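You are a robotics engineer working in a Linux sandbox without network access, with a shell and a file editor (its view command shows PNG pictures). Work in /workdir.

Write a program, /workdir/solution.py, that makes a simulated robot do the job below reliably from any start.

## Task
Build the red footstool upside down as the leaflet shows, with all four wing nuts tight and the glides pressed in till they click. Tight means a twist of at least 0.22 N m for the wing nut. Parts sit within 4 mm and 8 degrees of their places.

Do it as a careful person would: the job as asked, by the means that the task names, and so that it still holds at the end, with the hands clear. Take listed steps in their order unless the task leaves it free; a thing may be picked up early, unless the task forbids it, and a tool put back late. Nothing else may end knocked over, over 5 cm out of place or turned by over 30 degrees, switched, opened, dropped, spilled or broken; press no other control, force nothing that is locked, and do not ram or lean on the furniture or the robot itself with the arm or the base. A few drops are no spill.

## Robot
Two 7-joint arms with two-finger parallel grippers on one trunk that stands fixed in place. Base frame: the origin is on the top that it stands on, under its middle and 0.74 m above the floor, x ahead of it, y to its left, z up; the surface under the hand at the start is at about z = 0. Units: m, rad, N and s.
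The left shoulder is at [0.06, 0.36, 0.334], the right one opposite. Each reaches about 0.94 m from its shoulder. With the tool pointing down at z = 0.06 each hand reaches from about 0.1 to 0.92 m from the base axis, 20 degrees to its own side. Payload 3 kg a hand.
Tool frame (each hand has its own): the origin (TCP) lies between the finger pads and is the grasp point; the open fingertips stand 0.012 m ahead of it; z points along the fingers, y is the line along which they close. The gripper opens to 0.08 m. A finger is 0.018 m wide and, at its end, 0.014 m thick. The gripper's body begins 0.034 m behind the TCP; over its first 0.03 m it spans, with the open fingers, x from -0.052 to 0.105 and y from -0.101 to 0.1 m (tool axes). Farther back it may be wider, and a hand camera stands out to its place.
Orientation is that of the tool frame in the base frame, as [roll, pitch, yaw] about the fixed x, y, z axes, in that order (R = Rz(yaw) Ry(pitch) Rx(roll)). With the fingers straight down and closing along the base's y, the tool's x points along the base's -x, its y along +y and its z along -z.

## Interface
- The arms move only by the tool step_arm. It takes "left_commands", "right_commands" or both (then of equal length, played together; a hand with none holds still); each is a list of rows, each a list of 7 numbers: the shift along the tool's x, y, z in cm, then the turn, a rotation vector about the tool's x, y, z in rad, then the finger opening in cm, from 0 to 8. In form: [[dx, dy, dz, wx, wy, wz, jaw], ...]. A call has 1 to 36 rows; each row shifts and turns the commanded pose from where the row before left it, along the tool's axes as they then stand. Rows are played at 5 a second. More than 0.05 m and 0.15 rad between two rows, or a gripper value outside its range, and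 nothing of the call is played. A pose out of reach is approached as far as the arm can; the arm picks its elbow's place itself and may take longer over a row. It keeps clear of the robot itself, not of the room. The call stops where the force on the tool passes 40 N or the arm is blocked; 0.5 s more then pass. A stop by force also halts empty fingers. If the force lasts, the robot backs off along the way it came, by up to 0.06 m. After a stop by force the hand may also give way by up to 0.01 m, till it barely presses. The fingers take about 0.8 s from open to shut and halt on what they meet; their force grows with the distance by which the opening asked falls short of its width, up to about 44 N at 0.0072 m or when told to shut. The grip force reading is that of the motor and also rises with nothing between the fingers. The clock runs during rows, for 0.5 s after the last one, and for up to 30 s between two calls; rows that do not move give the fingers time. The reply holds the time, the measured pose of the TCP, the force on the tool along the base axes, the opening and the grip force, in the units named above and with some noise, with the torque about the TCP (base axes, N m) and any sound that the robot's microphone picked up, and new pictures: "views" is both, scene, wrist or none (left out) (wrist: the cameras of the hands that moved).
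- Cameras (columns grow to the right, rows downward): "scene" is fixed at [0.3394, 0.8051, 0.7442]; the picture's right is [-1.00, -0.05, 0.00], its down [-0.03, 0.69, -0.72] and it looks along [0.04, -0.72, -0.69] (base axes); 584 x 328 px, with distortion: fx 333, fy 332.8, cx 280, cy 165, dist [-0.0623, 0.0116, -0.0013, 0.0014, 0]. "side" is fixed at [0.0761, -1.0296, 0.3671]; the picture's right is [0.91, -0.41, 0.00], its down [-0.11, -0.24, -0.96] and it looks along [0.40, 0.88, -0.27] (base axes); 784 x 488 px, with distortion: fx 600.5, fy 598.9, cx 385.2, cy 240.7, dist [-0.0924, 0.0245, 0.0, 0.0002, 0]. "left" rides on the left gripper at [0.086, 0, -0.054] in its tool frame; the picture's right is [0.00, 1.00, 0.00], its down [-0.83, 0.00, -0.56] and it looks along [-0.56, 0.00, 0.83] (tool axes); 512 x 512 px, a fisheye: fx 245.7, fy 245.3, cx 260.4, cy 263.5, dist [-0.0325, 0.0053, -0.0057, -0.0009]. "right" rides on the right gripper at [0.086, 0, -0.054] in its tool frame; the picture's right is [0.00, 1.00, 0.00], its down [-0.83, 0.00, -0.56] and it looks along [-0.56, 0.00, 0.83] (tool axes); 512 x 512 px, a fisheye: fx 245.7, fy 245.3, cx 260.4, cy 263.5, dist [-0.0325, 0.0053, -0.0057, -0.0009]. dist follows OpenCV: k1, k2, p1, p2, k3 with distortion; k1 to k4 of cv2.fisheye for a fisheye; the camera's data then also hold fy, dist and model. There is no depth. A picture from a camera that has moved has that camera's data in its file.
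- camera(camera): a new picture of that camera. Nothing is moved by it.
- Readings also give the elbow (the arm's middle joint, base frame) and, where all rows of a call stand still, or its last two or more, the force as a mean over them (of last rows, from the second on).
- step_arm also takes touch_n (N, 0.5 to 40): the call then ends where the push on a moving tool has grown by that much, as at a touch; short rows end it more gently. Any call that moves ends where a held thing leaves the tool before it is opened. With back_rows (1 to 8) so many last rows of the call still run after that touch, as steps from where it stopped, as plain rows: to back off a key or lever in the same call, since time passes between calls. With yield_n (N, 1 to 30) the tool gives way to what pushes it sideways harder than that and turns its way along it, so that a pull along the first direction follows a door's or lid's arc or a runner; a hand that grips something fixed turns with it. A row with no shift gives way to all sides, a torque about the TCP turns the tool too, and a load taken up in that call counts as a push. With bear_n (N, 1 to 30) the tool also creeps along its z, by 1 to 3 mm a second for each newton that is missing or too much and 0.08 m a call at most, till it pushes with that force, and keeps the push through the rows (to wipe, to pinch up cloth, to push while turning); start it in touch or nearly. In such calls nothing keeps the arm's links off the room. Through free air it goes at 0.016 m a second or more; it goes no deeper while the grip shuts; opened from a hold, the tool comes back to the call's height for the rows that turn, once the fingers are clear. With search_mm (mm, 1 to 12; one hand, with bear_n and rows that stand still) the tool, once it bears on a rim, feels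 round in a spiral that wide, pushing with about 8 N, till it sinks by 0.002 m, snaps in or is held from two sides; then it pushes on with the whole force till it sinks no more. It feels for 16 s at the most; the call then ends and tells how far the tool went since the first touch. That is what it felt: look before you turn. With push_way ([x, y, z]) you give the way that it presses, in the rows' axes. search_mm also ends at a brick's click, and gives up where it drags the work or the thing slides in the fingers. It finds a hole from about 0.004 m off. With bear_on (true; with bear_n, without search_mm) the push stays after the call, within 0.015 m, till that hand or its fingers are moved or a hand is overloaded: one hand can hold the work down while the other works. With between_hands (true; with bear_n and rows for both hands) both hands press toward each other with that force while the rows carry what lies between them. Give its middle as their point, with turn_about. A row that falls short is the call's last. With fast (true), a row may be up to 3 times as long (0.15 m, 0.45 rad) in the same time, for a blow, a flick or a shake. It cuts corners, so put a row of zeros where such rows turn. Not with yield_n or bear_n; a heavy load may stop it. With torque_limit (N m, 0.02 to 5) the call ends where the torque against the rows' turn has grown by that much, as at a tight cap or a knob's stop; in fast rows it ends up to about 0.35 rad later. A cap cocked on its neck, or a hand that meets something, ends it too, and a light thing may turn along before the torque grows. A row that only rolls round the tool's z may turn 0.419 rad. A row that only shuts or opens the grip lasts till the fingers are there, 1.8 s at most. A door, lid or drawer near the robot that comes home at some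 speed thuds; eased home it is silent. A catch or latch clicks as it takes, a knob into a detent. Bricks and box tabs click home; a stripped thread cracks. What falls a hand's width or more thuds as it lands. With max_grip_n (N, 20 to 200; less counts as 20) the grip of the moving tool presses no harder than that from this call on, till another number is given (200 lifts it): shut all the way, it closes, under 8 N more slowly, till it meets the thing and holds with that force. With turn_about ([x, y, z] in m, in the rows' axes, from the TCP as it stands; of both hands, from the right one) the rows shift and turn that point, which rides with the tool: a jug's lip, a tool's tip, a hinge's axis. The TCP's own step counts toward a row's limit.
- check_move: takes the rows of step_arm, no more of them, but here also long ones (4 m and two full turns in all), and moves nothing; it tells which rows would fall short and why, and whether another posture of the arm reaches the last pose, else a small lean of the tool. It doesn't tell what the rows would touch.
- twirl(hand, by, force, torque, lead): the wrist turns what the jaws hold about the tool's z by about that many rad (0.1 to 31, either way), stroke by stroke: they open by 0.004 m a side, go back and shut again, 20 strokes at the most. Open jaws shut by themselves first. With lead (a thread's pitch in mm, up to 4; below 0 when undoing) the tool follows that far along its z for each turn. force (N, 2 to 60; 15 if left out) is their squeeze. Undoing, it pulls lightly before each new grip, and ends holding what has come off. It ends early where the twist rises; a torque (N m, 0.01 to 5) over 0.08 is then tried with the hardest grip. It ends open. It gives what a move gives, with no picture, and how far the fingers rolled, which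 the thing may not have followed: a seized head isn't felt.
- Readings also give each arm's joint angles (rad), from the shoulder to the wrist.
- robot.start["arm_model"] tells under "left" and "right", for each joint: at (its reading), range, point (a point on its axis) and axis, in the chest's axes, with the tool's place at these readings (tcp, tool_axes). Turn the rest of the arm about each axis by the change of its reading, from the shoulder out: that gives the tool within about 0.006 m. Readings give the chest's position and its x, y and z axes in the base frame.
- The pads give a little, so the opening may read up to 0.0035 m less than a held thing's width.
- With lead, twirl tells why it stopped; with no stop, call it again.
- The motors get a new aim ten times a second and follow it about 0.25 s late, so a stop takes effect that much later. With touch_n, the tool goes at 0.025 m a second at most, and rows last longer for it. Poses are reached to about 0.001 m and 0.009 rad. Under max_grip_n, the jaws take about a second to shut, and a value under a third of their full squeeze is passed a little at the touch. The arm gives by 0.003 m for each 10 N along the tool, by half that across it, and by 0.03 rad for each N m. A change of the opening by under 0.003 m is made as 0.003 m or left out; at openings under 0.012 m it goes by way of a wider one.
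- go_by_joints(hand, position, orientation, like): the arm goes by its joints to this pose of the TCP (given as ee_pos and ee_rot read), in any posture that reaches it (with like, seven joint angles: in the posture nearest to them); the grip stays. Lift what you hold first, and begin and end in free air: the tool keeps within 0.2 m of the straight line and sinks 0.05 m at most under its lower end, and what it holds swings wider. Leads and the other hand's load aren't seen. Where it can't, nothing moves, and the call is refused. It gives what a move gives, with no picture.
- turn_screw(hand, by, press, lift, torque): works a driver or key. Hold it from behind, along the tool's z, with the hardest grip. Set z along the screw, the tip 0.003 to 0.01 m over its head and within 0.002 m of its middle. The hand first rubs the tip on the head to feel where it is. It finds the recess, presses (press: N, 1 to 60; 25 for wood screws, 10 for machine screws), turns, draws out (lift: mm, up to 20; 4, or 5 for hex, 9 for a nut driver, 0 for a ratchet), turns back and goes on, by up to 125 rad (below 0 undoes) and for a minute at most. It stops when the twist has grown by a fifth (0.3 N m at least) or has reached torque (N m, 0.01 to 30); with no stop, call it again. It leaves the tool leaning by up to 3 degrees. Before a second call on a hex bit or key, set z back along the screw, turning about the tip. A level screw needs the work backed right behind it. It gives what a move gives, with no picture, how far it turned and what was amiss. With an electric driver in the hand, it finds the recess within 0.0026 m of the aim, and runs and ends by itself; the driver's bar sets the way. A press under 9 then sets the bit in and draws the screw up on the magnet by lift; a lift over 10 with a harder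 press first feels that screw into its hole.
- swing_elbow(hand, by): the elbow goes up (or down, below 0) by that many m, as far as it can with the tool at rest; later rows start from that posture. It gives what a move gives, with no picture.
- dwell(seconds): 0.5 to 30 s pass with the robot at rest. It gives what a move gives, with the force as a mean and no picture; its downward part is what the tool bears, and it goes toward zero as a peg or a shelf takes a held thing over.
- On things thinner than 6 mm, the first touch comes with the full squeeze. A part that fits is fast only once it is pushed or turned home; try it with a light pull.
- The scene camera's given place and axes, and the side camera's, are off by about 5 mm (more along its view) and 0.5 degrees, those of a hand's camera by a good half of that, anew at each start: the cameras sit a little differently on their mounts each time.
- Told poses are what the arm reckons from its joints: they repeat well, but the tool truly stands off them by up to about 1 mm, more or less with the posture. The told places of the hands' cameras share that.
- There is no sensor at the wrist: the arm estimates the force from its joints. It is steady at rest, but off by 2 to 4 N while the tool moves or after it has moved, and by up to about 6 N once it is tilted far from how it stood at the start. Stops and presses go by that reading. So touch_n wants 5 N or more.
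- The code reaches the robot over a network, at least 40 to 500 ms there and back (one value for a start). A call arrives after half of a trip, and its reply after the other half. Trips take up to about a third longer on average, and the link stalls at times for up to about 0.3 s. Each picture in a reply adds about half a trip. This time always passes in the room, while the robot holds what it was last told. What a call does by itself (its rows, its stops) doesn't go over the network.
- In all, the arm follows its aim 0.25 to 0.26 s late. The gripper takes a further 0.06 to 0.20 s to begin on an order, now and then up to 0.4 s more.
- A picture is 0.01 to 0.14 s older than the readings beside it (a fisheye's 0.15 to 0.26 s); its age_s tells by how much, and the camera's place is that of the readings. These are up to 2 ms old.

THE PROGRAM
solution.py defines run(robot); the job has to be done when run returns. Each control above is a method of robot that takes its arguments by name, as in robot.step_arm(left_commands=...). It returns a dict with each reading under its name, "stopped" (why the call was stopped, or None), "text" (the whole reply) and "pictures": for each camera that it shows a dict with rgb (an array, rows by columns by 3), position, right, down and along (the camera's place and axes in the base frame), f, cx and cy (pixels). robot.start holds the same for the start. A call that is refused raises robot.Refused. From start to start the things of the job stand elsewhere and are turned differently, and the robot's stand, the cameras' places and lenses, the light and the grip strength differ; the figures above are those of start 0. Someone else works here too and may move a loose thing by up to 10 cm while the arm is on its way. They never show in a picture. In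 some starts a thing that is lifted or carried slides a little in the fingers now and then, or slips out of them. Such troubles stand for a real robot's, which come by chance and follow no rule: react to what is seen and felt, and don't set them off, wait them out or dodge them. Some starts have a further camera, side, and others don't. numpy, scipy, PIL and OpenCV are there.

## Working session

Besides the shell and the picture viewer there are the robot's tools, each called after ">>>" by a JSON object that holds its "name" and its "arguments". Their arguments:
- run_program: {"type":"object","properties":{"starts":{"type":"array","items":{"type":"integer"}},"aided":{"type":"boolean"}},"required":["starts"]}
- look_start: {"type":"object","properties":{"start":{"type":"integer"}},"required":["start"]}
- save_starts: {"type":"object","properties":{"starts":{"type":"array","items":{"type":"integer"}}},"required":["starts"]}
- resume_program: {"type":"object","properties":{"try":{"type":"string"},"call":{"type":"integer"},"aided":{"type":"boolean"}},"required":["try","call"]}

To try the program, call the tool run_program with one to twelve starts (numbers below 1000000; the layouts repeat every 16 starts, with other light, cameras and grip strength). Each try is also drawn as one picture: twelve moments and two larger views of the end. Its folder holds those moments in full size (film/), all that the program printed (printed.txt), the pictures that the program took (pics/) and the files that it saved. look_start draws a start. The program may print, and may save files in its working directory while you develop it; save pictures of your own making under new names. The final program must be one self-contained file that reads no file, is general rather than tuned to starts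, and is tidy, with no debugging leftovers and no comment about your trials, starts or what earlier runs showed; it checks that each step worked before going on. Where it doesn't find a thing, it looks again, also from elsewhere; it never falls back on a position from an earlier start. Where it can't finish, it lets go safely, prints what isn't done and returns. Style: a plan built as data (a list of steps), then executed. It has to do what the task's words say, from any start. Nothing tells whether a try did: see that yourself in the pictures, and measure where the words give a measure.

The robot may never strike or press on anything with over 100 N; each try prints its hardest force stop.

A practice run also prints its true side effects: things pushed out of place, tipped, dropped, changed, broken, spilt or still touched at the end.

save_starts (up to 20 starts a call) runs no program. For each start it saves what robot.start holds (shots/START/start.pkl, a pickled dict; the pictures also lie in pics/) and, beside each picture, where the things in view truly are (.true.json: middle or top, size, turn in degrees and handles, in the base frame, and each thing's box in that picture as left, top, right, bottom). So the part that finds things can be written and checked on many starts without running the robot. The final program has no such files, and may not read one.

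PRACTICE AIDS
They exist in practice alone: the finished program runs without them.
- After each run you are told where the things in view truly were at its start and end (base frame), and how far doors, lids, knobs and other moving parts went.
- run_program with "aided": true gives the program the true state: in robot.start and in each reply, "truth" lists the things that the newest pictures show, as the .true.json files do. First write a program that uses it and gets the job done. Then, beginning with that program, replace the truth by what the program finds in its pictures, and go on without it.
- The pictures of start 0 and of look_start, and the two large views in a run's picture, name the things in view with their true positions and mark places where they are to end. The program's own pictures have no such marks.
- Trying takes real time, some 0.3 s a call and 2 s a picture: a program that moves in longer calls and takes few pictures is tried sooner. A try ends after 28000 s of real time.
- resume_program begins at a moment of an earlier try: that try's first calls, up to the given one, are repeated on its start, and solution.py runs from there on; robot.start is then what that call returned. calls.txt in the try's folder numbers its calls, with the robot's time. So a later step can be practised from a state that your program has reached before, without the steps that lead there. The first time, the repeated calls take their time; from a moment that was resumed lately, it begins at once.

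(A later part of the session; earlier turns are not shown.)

```bash
cd /workdir; wc -l src/*; cat build.sh; cat dev/tail.py
```

```text
    85 src/00_head.py
    99 src/10_kin.py
   234 src/20_shapes.py
   116 src/25_parts.py
   193 src/30_room.py
   279 src/40_view.py
   266 src/45_find.py
   132 src/50_arm.py
   206 src/60_plan.py
   200 src/70_shop.py
    30 src/75_seats.py
   102 src/78_push.py
   373 src/80_job.py
   155 src/85_nuts.py
    51 src/90_plan.py
  2521 total
#!/bin/bash
# build.sh [tail.py] : concatenates src/*.py (+ harness + tail) into solution.py ; lib.py is the same without tail
cd /workdir; cat src/*.py > dev/lib.py
if [ -n "$1" ]; then cat dev/lib.py dev/harness.py "$@" > solution.py; else cp dev/lib.py solution.py; fi
python3 -m py_compile solution.py

def run(robot):
    dev_run(robot)
```

```bash
cd /workdir; cat src/78_push.py src/80_job.py
```

```text
# ---------------------------------------------------------------- tugs and pushes that free a part which is shut in

class Chore(NamedTuple):
    """A way to work on a part without lifting it: its cost, the fingers' opening, the tool's poses, and where it leaves the part."""
    cost: float
    opening: float
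    poses: list
    result: np.ndarray = None


LEANS = np.array([hand_down((0, 0, 0), yaw * DEG, pitch * DEG) @ turned(X, roll * DEG) @ at(z=-10) for yaw in range(0, 360, 15)
                  for pitch in (0, 15, -15, 25, -25, 33, -33, 45) for roll in (0, 12, -12, 24, -24)])
LEAN_COSTS = np.abs(LEANS[:, 2, :2]) @ (1.5, 4)
FINGERS = Solids(hand_solids(0).pieces[6:]).surface(0.012)[0]
FLOORS = 0.0035, 0.013, 0.028  # how high the fingertips may stay over the table


class Nook:
    """The ways to free a part that is shut in by sliding some bodies over the table: the part itself, or the stool."""

    def __init__(self, part, moving, things, arms):
        self.part, self.body, others = part, moving[0], [b for b in things if b not in moving]
        self.before, self.after = Skyline(things, arms), Skyline(others, arms)
        self.taken = Skyline([b for b in others if b.shape is not TOP], []).full > 0.003
        self.cloud, self.centre = apply(self.body.T, self.body.shape.cloud), self.body.middle * (1, 1, 0)
        self.axis = np.linalg.svd((self.cloud - self.centre) * (1, 1, 0), False)[2][0]
        self.ways = apply(turned(Z, np.arctan2(self.axis[1], self.axis[0])), ring(24))
        self.tall = self.after.distances(0.04).clip(max=0.12)
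        self.room, self.clash = self.judge(np.eye(4))

    def judge(self, shift):
        """How much room the part has after this shift, and on how many cells of the map that runs into things."""
        points = apply(shift, self.cloud)
        cells, place = self.after.cells(points), apply(shift, self.centre)
        if self.body is self.part:
            room = self.tall[cells].mean() + self.tall[cells].max() + 0.3 * min(place[0], 0.25)
        else:
            gaps = TOP.solids.distance(apply(inv(shift @ self.body.T) @ self.part.T, self.part.shape.cloud)).clip(max=0.12)
            room = gaps.mean() + gaps.max() - 0.4 * norm(place - 0.38 * X)
        return room, len(np.unique(np.ravel_multi_index(cells, Skyline.SIZE)[self.taken[cells]]))

    def slides(self, point, way, swing):
        """The useful slides of a point along a way, with a turn by swing for each m: the cost, shift and result of each."""
        for length in (0.025, 0.045, 0.07, 0.1, 0.15):
            shifts = [pose(point + way * s, Z * swing * s) @ pose(-point) for s in np.arange(length, 0, -0.02)]
            rooms, clashes = np.array([self.judge(shift) for shift in shifts]).T
            if clashes.max() > self.clash + 2 or abs(swing * length) > 0.6:
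                return
            if rooms[0] > self.room + 0.01:
                yield 30 * (0.3 + self.room - rooms[0]) + 12 * length, way * length, shifts[0] @ self.body.T

    def stances(self, places, openings, floor):
        """Each lean with the pads over its place and the fingertips at this height: the tool's poses and the fingers' points."""
        fingers = apply(LEANS, FINGERS) + np.sign(FINGERS[:, 1:2]) * (LEANS[:, :3, 1] * openings[:, None] / 2)[:, None]
        tools, places = LEANS.copy(), places * (1, 1, 0) + np.outer(floor - fingers[..., 2].min(1), Z)
        tools[:, :3, 3] += places
        return tools, fingers + places[:, None]

    def chores(self, tools, fingers, openings, costs, slides):
        """The chores for those stances that have room all along one of the slides."""
        fine = np.flatnonzero(costs < np.inf)
        fine = fine[self.before.clears(tools[fine], fingers[fine])]
        for cost, shift, result in slides if len(fine) else ():
            shifts, left = np.linspace(0 * shift, shift, int(norm(shift) / 0.03) + 2), fine
            for step in shifts[1:]:
                left = left[self.after.clears(pose(step) @ tools[left], fingers[left] + step)]
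            for k in sorted(left, key=lambda k: costs[k])[:12]:
                yield Chore(cost + costs[k], openings[k], [pose(step) @ tools[k] for step in shifts], result)

    def tugs(self):
        """Pinches the part somewhere along its length, if need be with a corner of the pads, and draws it away."""
        slides = sorted((slide for way in self.ways for slide in self.slides(self.centre, way, 0)), key=lambda s: s[0])[:25]
        half = np.abs((self.cloud - self.centre) @ self.axis).max() - 0.008
        for out, x, floor in itertools.product(np.linspace(-half, half, 9) if half > 0.02 else [0], (0, 0.007, -0.007), FLOORS):
            point = self.centre + self.axis * out
            near = self.cloud[norm((self.cloud - point)[:, :2]) < 0.045]
            local = apply(inv(LEANS), near - point - Z * (floor + 0.005))
            openings = 2 * np.where(np.abs(local[..., 0] - x) < 0.012, np.abs(local[..., 1]), 0).max(1) + 0.009
            tools, fingers = self.stances(point - x * LEANS[:, :3, 0], openings, floor)
            local = apply(inv(tools), near)
            depth = np.where(np.abs(local[..., 0]) < 0.007, 0.012 - local[..., 2], 0).max(1)
            costs = LEAN_COSTS + 100 * abs(x) + 40 * openings + 300 * (0.016 - depth).clip(0)
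            yield from self.chores(tools, fingers, openings, np.where((depth > 0.006) & (openings < 0.07), costs, np.inf), slides)

    def pushes(self):
        """Pushes from behind with the shut fingertips."""
        shut, height = np.zeros(len(LEANS)), self.cloud[:, 2].max()
        for way, floor in itertools.product(self.ways[::6 if self.body.shape.radius > 0.03 else 2], FLOORS):
            across, high = np.cross(Z, way), self.cloud[self.cloud[:, 2] > floor + 0.005] - self.centre
            half = max(0, np.abs(high @ across).max(initial=0) - 0.025)
            for aside in np.linspace(-1, 1, 2 * int(half / 0.025) + 1) * (half + 0.017 * (half > 0)) if len(high) else ():
                band, wide = ((high[np.abs(high @ across - aside) < width] @ way).min(initial=1) for width in (0.005, 0.018))
                lever = across * aside + way * band
                slides = list(self.slides(self.centre + lever, way, -aside / (lever @ lever + self.body.shape.radius ** 2 / 3)))
                if slides and band < 1:
                    fingers = self.stances(np.zeros(3), shut, floor)[1]
                    lead = np.where(fingers[..., 2] < height + 0.003, fingers @ way, 0).max(1) + 0.003 + band - wide
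                    tools, fingers = self.stances(self.centre + lever - np.outer(lead, way), shut, floor)
                    slides = [(cost, shift + way * (0.003 + band - wide), result) for cost, shift, result in slides]
                    yield from self.chores(tools, fingers, shut, LEAN_COSTS + 30 * floor + 3, slides)


# ---------------------------------------------------------------- taking parts and setting them in

HOPS = np.concatenate([np.zeros((2, 3)), ring(6)[[0, 3, 1, 4, 2, 5]] * 0.0013, ring(4) * 0.0025])
PADS = np.array([(x, 0, z) for x in (-7, 0, 7) for z in (-8, 0, 9)]) * MM
STANDS = {shape: [UPRIGHT] + [resting(shape, Y, angle) for angle in angles] for shape, angles in (
    (LEG, ()), (LONG_RAIL, (90, -90)), (NOTCHED_RAIL, (90, -90)), (LONG_CLEAT, ()), (SHORT_CLEAT, ()), (NUT, ()), (GLIDE, (50, 90)))}


class Builder(Workplace):
    """Moves parts from the table into the stool."""

    def __init__(self, robot):
        super().__init__(robot)
        self.mishaps, self.clicked, self.upset = [], set(), False

    def target(self, seat):
        return (self.built[seat.base] if seat.base else self.top).T @ seat.T

    def sits(self, body, seat):
        T = inv(self.target(seat)) @ twins(body)[0]
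        return any(np.less(gap(T, turned(Z, a * DEG)), (0.004, 0.2)).all() for a in seat.turns)

    def spots(self, body, any_rest=False):
        """Sites where a part may be set down to be taken anew: on free stretches of the table, a nut also on a leg."""
        shape, skyline = body.shape, Skyline([b for b in self.bodies + self.fixed if b is not self.active.held], self.arms)
        rests = RESTS.get(shape, [UPRIGHT] + LYING)
        present = min(rests, key=lambda rest: norm(rest[2, :3] - twins(body)[0][2, :3]))
        rests = STANDS[shape] + [present] * (any_rest and not any(np.allclose(present, rest) for rest in STANDS[shape]))
        xs, ys = np.arange(0.16, 0.62, 0.02), np.arange(self.ends[0] + 0.14, self.ends[1] - 0.14, 0.02)
        places, sites = np.stack(np.meshgrid(xs, ys, [0]), -1).reshape(-1, 3), []
        tall, low = skyline.distances(0.04), skyline.distances(0.003)
        worth = np.minimum(tall, 2 * low).clip(max=0.15)[skyline.cells(places)] - 0.08 * np.abs(places[:, 1])
        for _ in range(5):
            place, cramped = places[worth.argmax()], 0.15 - tall[skyline.cells(places[worth.argmax()])].clip(max=0.15)
            worth[norm(places - place) < 0.15] = -2
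            for rest, yaw in itertools.product(rests, ROUND):
                T = laid(shape, rest, place, yaw)
                if low[skyline.cells(apply(T, shape.cloud))].min() > 0.015:
                    sites += [Site(T, drop=drop, cost=drop / 0.012 + 0.6 * (rest is not UPRIGHT) + 20 * cramped * any_rest)
                              for drop in ((0, 0.006, 0.012, 0.018) if shape is GLIDE else (0, 0.003))]
        if shape is NUT and not any_rest:
            sites += [Site(self.built[seat].T @ seat_pose(0, 0, LEG_TOP, yaw), cost=0.4) for seat in LEG_SEATS for yaw in ROUND]
        return sites

    def planner(self, parts, bodies=None):
        return Planner({arm: self.room(arm, bodies) for arm in self.arms}, self.active, parts, self.mishaps)

    def choose(self, seats):
        """The next move towards one of the seats; parts that lie awkwardly go first, while there is most room."""
        shape = seats[0].shape
        goals = [Site(self.target(seat) @ turned(Z, a * DEG), seat.high, drop, 10 * drop, seat=seat)
                 for seat in seats for a in seat.turns for drop in seat.drops]
        bodies = [self.active.held] if self.active.held else self.loose(shape)
        misplaced = [b for b in bodies if any(overlap(b, Body(shape, goal.T)) > 0.05 for goal in goals)]
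        awkward = [b for b in bodies if twins(b)[0][2, 2] < 0.9]
        for group in [misplaced] if misplaced else [awkward, [b for b in bodies if b not in awkward]]:
            move = group and self.planner(group).best(goals, lambda: self.spots(group[0]))
            if move:
                return move
        return None

    def pick(self, chores, touched, high, bodies=None):
        """A cheap chore on the touched bodies that a hand has room for: that hand, the chore, and the posture above it."""
        rooms, best = {arm: self.room(arm, bodies) for arm in self.arms}, (np.inf,)
        low = [b for b in self.bodies if b.shape is not LEG] + touched
        for chore in sorted(chores, key=lambda c: c.cost):
            if chore.cost + 0.3 > best[0]:
                break
            solids, first, room = hand_solids(chore.opening), chore.poses[0], rooms[self.active]
            if any(room.around_tool(T, solids, touched) < 0.003 for T in chore.poses[::-1]):
                continue
            from_legs = min(room.around_tool(T, solids, low) for T in chore.poses)
            cost = chore.cost + 3 * max(0, 1 - from_legs / 0.012) ** 2 + room.shaft(first, high, solids, touched * (chore.result is None))
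            for arm, room in rooms.items() if cost < best[0] else ():
                strain, q = room.posture(first, high, solids, arm.q)
                total = cost + strain + 0.4 * (arm is not self.active) + sum(np.less(gap(first, T), (0.05, 0.3)).all() for T in self.mishaps)
                if total < best[0]:
                    way, miss = arm.chain.follow(q, [raised(first, high / 2)] + chore.poses)
                    if miss < 0.001 and arm.chain.slack(way).min() > 0.04 and room.around_arm(way, solids).min() > 0.002:
                        best = total, arm, chore, q
        if len(best) == 1:
            raise NoRoom(f'no hand has room at the {touched[0].shape.name}')
        return best[1:]

    def prepare(self, chores, touched, high):
        """Picks a chore, and brings the hand for it above its first pose."""
        arm, chore, q = self.pick(chores, touched, high)
        arm.fingers(chore.opening)
        self.travel(arm, q)
        return arm, chore

    def see(self, body, views):
        """Fits a loose part anew, which has to be about where it was."""
        free, others = ON_TABLE if on_table(body) else leeway(1.5, 1.5), [b for b in self.things if b is not body]
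        seen = slid(self.refit(body, views, free, 3 * free), views, others, 3 * free)
        if seen.score < (0.5 if body.shape in (LONG_RAIL, LONG_CLEAT, SHORT_CLEAT) else 0.3):
            self.lose(body)
            raise Trouble(f'the {body.shape.name} is not where it was')
        if body.shape is LEG:
            turn_to_slots(seen, views, others, bias=0.5)
        body.T, body.score = seen.T, seen.score

    def see_held(self, arm, view, carried=True):
        """Measures how the part sits in the fingers, where it may have slid and swung far if it was carried; tells how surely."""
        wide, shape = leeway((4, 0.4, 4), (0.7, 5, 1.5), arm.T), arm.held.shape
        best = self.refit(arm.held, [view], leeway((1.5, 0.4, 1), (0.7, 1.5, 1.5), arm.T), wide)
        down, others = unit(-arm.T[2, :3] * (1, 0, 1)), [b for b in self.things if b is not arm.held]
        best = slid(best, [view], others, wide) if carried else best
        best.score += 0.1
        for slide, swing in itertools.product((0, 0.011, 0.022), (0, -0.27, 0.27)) if carried and shape.colour == 'wood' else ():
            in_hand = turned(Y, swing) @ pose(down * slide) @ arm.in_hand
            if best.score < 0.85 and shape.solids.distance(apply(inv(in_hand), PADS)).min() < 0:
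                best = max(best, fit(Body(shape, arm.T @ in_hand), [view], others, wide), key=lambda b: b.score)
        for angle in range(-48, 49, 8) if carried and shape is NUT else ():  # the jaws turn its wings
            best = max(best, fit(Body(shape, arm.held.T @ turned(Z, angle * DEG)), [view], others, wide), key=lambda b: b.score)
        if best.score > 0.25:
            arm.held.T, arm.in_hand = best.T, inv(arm.T) @ best.T
        return best.score

    def take(self, move):
        """Takes a part and lifts it; tells False, with nothing done, where it stands too far from where it was thought to."""
        arm, grasp, site = move.arm, move.grasp, move.start.site
        body, site.body.T = site.body, site.T
        arm.fingers(grasp.width + SPARE)
        self.travel(arm, move.start.posture)
        for high in (0.03, 0):
            self.see(body, [self.look(arm)])
            if np.greater(gap(body.T @ grasp.T, site.T @ grasp.T), (0.006, 0.15)).any():
                self.mishaps.append(site.T @ grasp.T)
                arm.rise()
                return False
            arm.feel(raised(body.T @ grasp.T, high))
        arm.fingers(0)
        if arm.empty or not 0.6 * (HUB_LOW * MM if body.shape is NUT else grasp.width) < arm.width < grasp.width + 0.004:
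            raise Trouble(f'the fingers missed the {body.shape.name}')
        arm.held, arm.in_hand = body, inv(grasp.T)
        arm.rise()
        if self.see_held(arm, self.look(arm)) < 0.35 and body.shape.colour == 'wood':
            arm.move(site.T @ grasp.T, 0.02, touch_n=8)
            self.leave(arm, site.T)
            raise Trouble(f'the {body.shape.name} did not sit in the fingers as it should')
        return True

    def leave(self, arm, T):
        """Lets go of the held part, withdraws, and looks whether it stays in this pose."""
        body = arm.held
        arm.let_go()
        body.T = T
        arm.rise()
        return body, self.look(arm)

    def set_down(self, move):
        arm, site = move.arm, move.goal.site
        self.travel(arm, move.goal.posture)
        self.see_held(arm, self.look(arm))
        goal = site.T @ inv(arm.in_hand)
        arm.feel(raised(goal, site.drop + 0.008))
        arm.move(raised(goal, site.drop or -0.002), 0.006, touch_n=6)
        body, view = self.leave(arm, site.T)
        self.see(body, [view])

    def put_aside(self, body):
        """Takes a part, unless it is held already, and sets it down in the open."""
        spots = self.spots(body, any_rest=True)
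        move = spots and self.planner([body]).best(spots, list)
        if not move:
            raise NoRoom(f'the {body.shape.name} cannot be set aside')
        if move.arm.held or self.take(move):
            self.set_down(move)

    def slides(self, part, moving, bodies):
        """The tugs and pushes of the moving bodies that give a part more room among these bodies."""
        nook = Nook(part, moving, bodies + self.fixed, self.arms)
        return [] if part in moving and part.middle[2] > 0.06 else [*nook.pushes(), *(nook.tugs() if part in moving else ())]

    def slide(self, part, moving):
        """Slides a part, or the stool that shuts it in, over the table, and looks where they have got to."""
        body, T = moving[0], moving[0].T
        arm, chore = self.prepare(self.slides(part, moving, self.bodies), moving, HOVER + 0.05)
        self.see(body, [self.look(arm)]) if body is part else self.see_top([self.look(arm)])
        if norm(apply(body.T, body.shape.cloud) - apply(T, body.shape.cloud)).max() < 0.003:
            arm.feel(chore.poses[0])
            arm.fingers(0, 20)
            arm.move(raised(chore.poses[-1], 0.001), 0.025, touch_n=12 if body is part else 28)
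            arm.fingers(chore.opening and chore.opening + 0.004)
            arm.rise()
            self.mishaps.append(chore.poses[0])
            if body is part:
                body.T = chore.result
            else:
                self.shift_top(chore.result)
            self.review(body.middle, 0.24)

    def clear_way(self, part, moving):
        """Sets aside the loose part that is most in the way of such a slide."""
        others = [b for shape in PARTS for b in self.loose(shape) if b is not part]
        bodies = [b for b in self.bodies if b not in others]
        chore = self.pick(self.slides(part, moving, bodies), moving, HOVER + 0.05, bodies)[1]
        swept = [hand_solids(chore.opening).moved(T) for T in chore.poses]
        swept += [moving[0].shape.solids.moved(between(moving[0].T, chore.result, share)) for share in (0.3, 0.6, 1)]
        gaps = {b: min(solids.distance(apply(b.T, b.shape.cloud[::3])).min() for solids in swept) for b in others}
        self.first_of([(self.put_aside, b) for b in sorted(others, key=gaps.get) if gaps[b] < 0.04], part)

    @staticmethod
    def first_of(ways, part):
        """Does the first of some actions, each given with its arguments, for which there is room."""
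        for action, *arguments in ways:
            with contextlib.suppress(NoRoom):
                return action(*arguments)
        raise NoRoom(f'the {part.shape.name} is out of reach')

    def loosen(self, part):
        """Takes a step towards getting a part into the open."""
        stool = [self.top, *self.built.values()]
        slides = [(action, part, moving) for moving in ([part], stool) for action in (self.slide, self.clear_way)]
        self.first_of([(self.put_aside, part)] + slides * (not self.active.held), part)

    def make_room(self, targets):
        """Moves those parts to the open that are shut in, or that the stool would shut in."""
        given_up = []
        for _ in range(16):
            bodies = [Body(seat.shape, self.target(seat)) for seat in LEG_SEATS + LONG_RAIL_SEATS + NOTCHED_RAIL_SEATS]
            bodies += [b for b in self.bodies if b.shape not in PARTS]
            parts = (b for shape in PARTS for b in self.loose(shape) if b not in given_up)
            part = self.active.held or next((b for b in parts if self.planner([b], bodies + [b]).ease() > 7), None)
            if not part:
                break
            try:
                self.loosen(part)
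            except NoRoom:
                given_up.append(part)
        return targets[0]

    def see_base(self, seat, view):
        """Fits anew what a seat belongs to."""
        seen = self.see_top([view])
        if seat.base:
            leg = self.refit(self.built[seat.base], [view], leeway((1.5, 1.5, 0.7), (0.7, 0.7, 1)))
            if leg.score > 0.4:
                self.built[seat.base].T, seen = leg.T, True
        if not seen:
            raise Trouble('the stool is not where it was')

    def push_in(self, arm, goal, seat, drop):
        """Lowers the held part into its seat by feel; tells whether it went in."""
        for force in (8, 20):
            arm.move(raised(goal, drop or -0.002 - force / 3000), 0.008, touch_n=force)
            high = arm.T[2, 3] - goal[2, 3]
            if seat.shape is NUT:
                arm.move(raised(arm.aim, 0.007), 0.005, touch_n=7)
                return arm.T[2, 3] - goal[2, 3] - high < 0.003 and abs(high) < 0.006
            if high < drop + 0.003 or high > seat.stages[-1] - 0.003:
                break
        return high < drop + 0.003

    def wiggle_in(self, arm, goal, seat, stage):
        """Circles a long part down past an edge, on which it would swing unfelt; tells whether both its ends are in."""
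        circle = [pose(way * 0.002) @ raised(goal, stage + 0.0025 - k * 0.0002) for k, way in enumerate(np.tile(ring(6), (5, 1)))]
        arm.play(circle + [raised(goal, stage - h) for h in (0.004, 0.005, 0.006)], touch_n=14)
        self.see_held(arm, self.look(arm), carried=False)
        ends = apply(inv(self.target(seat)) @ twins(arm.held)[0], np.outer((-1, 1), X * seat.shape.cloud[:, 0].max()))
        return ends[:, 2].max() < stage - 0.0025

    def insert(self, move):
        """Brings the held part into a seat, unless what is seen on the way calls for another plan."""
        arm, site, seat = move.arm, move.goal.site, move.goal.site.seat
        turn, stages, hops = inv(self.target(seat)) @ site.T, list(seat.stages), list(HOPS)

        def sight(carried):
            view = self.look(arm)
            self.see_held(arm, view, carried)
            self.see_base(seat, view)
            return aim()

        def aim():
            return pose(hops[0]) @ self.target(seat) @ turn @ inv(arm.in_hand)

        def astray(goal, leeway):
            return np.greater(gap(goal, site.T @ move.grasp.T), leeway).any()

        self.travel(arm, move.goal.posture)
        goal, clicks = sight(carried=True), arm.clicks
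        if astray(goal, (0.005, 0.08)):
            return
        arm.reach(raised(goal, move.goal.high + site.drop))
        arm.feel(raised(goal, stages[0] + 0.008))
        goal = sight(carried=True)
        while stages:
            if astray(goal, (0.008, 0.15)):
                return arm.rise()
            arm.feel(raised(goal, stages[0] + 0.004))
            if self.wiggle_in(arm, goal, seat, stages[0]) if seat.shape in LONG_PARTS else self.push_in(arm, goal, seat, site.drop):
                goal, stages = aim(), stages[1:]
                continue
            arm.reach(raised(goal, stages[0] + 0.005), 0.03)
            if len(hops) == 1:
                arm.rise()
                self.mishaps.append(site.T @ move.grasp.T)
                self.put_aside(arm.held)
                raise Trouble(f'the {seat.shape.name} does not go in')
            hops.pop(0)
            goal = sight(carried=False)
        if seat.shape in LONG_PARTS:
            self.push_in(arm, goal, seat, site.drop)
        self.clicked |= {seat} if arm.clicks > clicks else set()
        body, view = self.leave(arm, self.target(seat) @ turn)
        self.see_base(seat, view)
        body.T = self.target(seat) @ turn
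        if seat.shape is GLIDE:
            there = likeness('pale', view.read(view.project(body.middle + ring(8) * 0.003 + Z * 0.005))).mean() > 0.6
        else:
            seen = self.refit(body, [view], leeway((1, 1, 0.2), (0.3, 0.3, 1.5)))
            body.T, there = seen.T, seen.score > 0.33 or seat.shape is NUT
        if not there:
            self.lose(body)
            raise Trouble(f'the {seat.shape.name} is not to be seen in its place')

    def set_in(self, seats):
        """Fills one of the seats, and gives that seat once its part has been seen in it."""
        shape = seats[0].shape
        for attempt in range(10):
            if not self.active.held:
                for body, seat in itertools.product(self.loose(shape), seats):
                    if self.sits(body, seat):
                        self.built[seat] = body
                        return seat
                if self.lacks(shape) and not (attempt and self.loose(shape)):
                    self.find(shape, 3 if self.loose(shape) else 8)
                    continue
            if not self.loose(shape):
                raise Trouble(f'no {shape.name} is to be seen')
            move = self.choose(seats)
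            if not move:
                self.loosen(self.active.held or self.loose(shape)[attempt % len(self.loose(shape))])
            elif move.arm.held or self.take(move):
                (self.insert if move.goal.site.seat else self.set_down)(move)
        raise Trouble(f'the {shape.name} does not get to its place')

    def lay_out(self, shapes):
        """Finds the top and the parts, and makes sure of the side on which each leg has its slots."""
        views = self.survey()
        for shape in PARTS:
            self.find(shape, 2)
        for leg in self.loose(LEG):
            if turn_to_slots(leg, views, self.things) < 0.6:
                turn_to_slots(leg, views + self.look_around(leg.middle), self.things)
        return shapes[0]

    def recover(self):
        """After trouble: frees the hand, withdraws it, and looks what has become of the things around it."""
        arm, self.upset = self.active, False
        place = arm.T[:3, 3]
        if arm.held and arm.empty:
            self.lose(arm.held)
            arm.held = None
        elif arm.width > arm.opening + 0.002 and not arm.held:
            arm.let_go()
        if arm.ceiling > place[2] + 0.01:
            self.mishaps.append(arm.aim)
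        arm.rise()
        if arm.held:
            self.see_held(arm, self.look(arm))
        if self.bodies:
            self.review(place)

    def stand_back(self, postures):
        """Sets down what a hand still holds, and parks both arms."""
        if self.active.held:
            self.put_aside(self.active.held)
        self.travel(self.active, postures[0])
        return postures[0]
```

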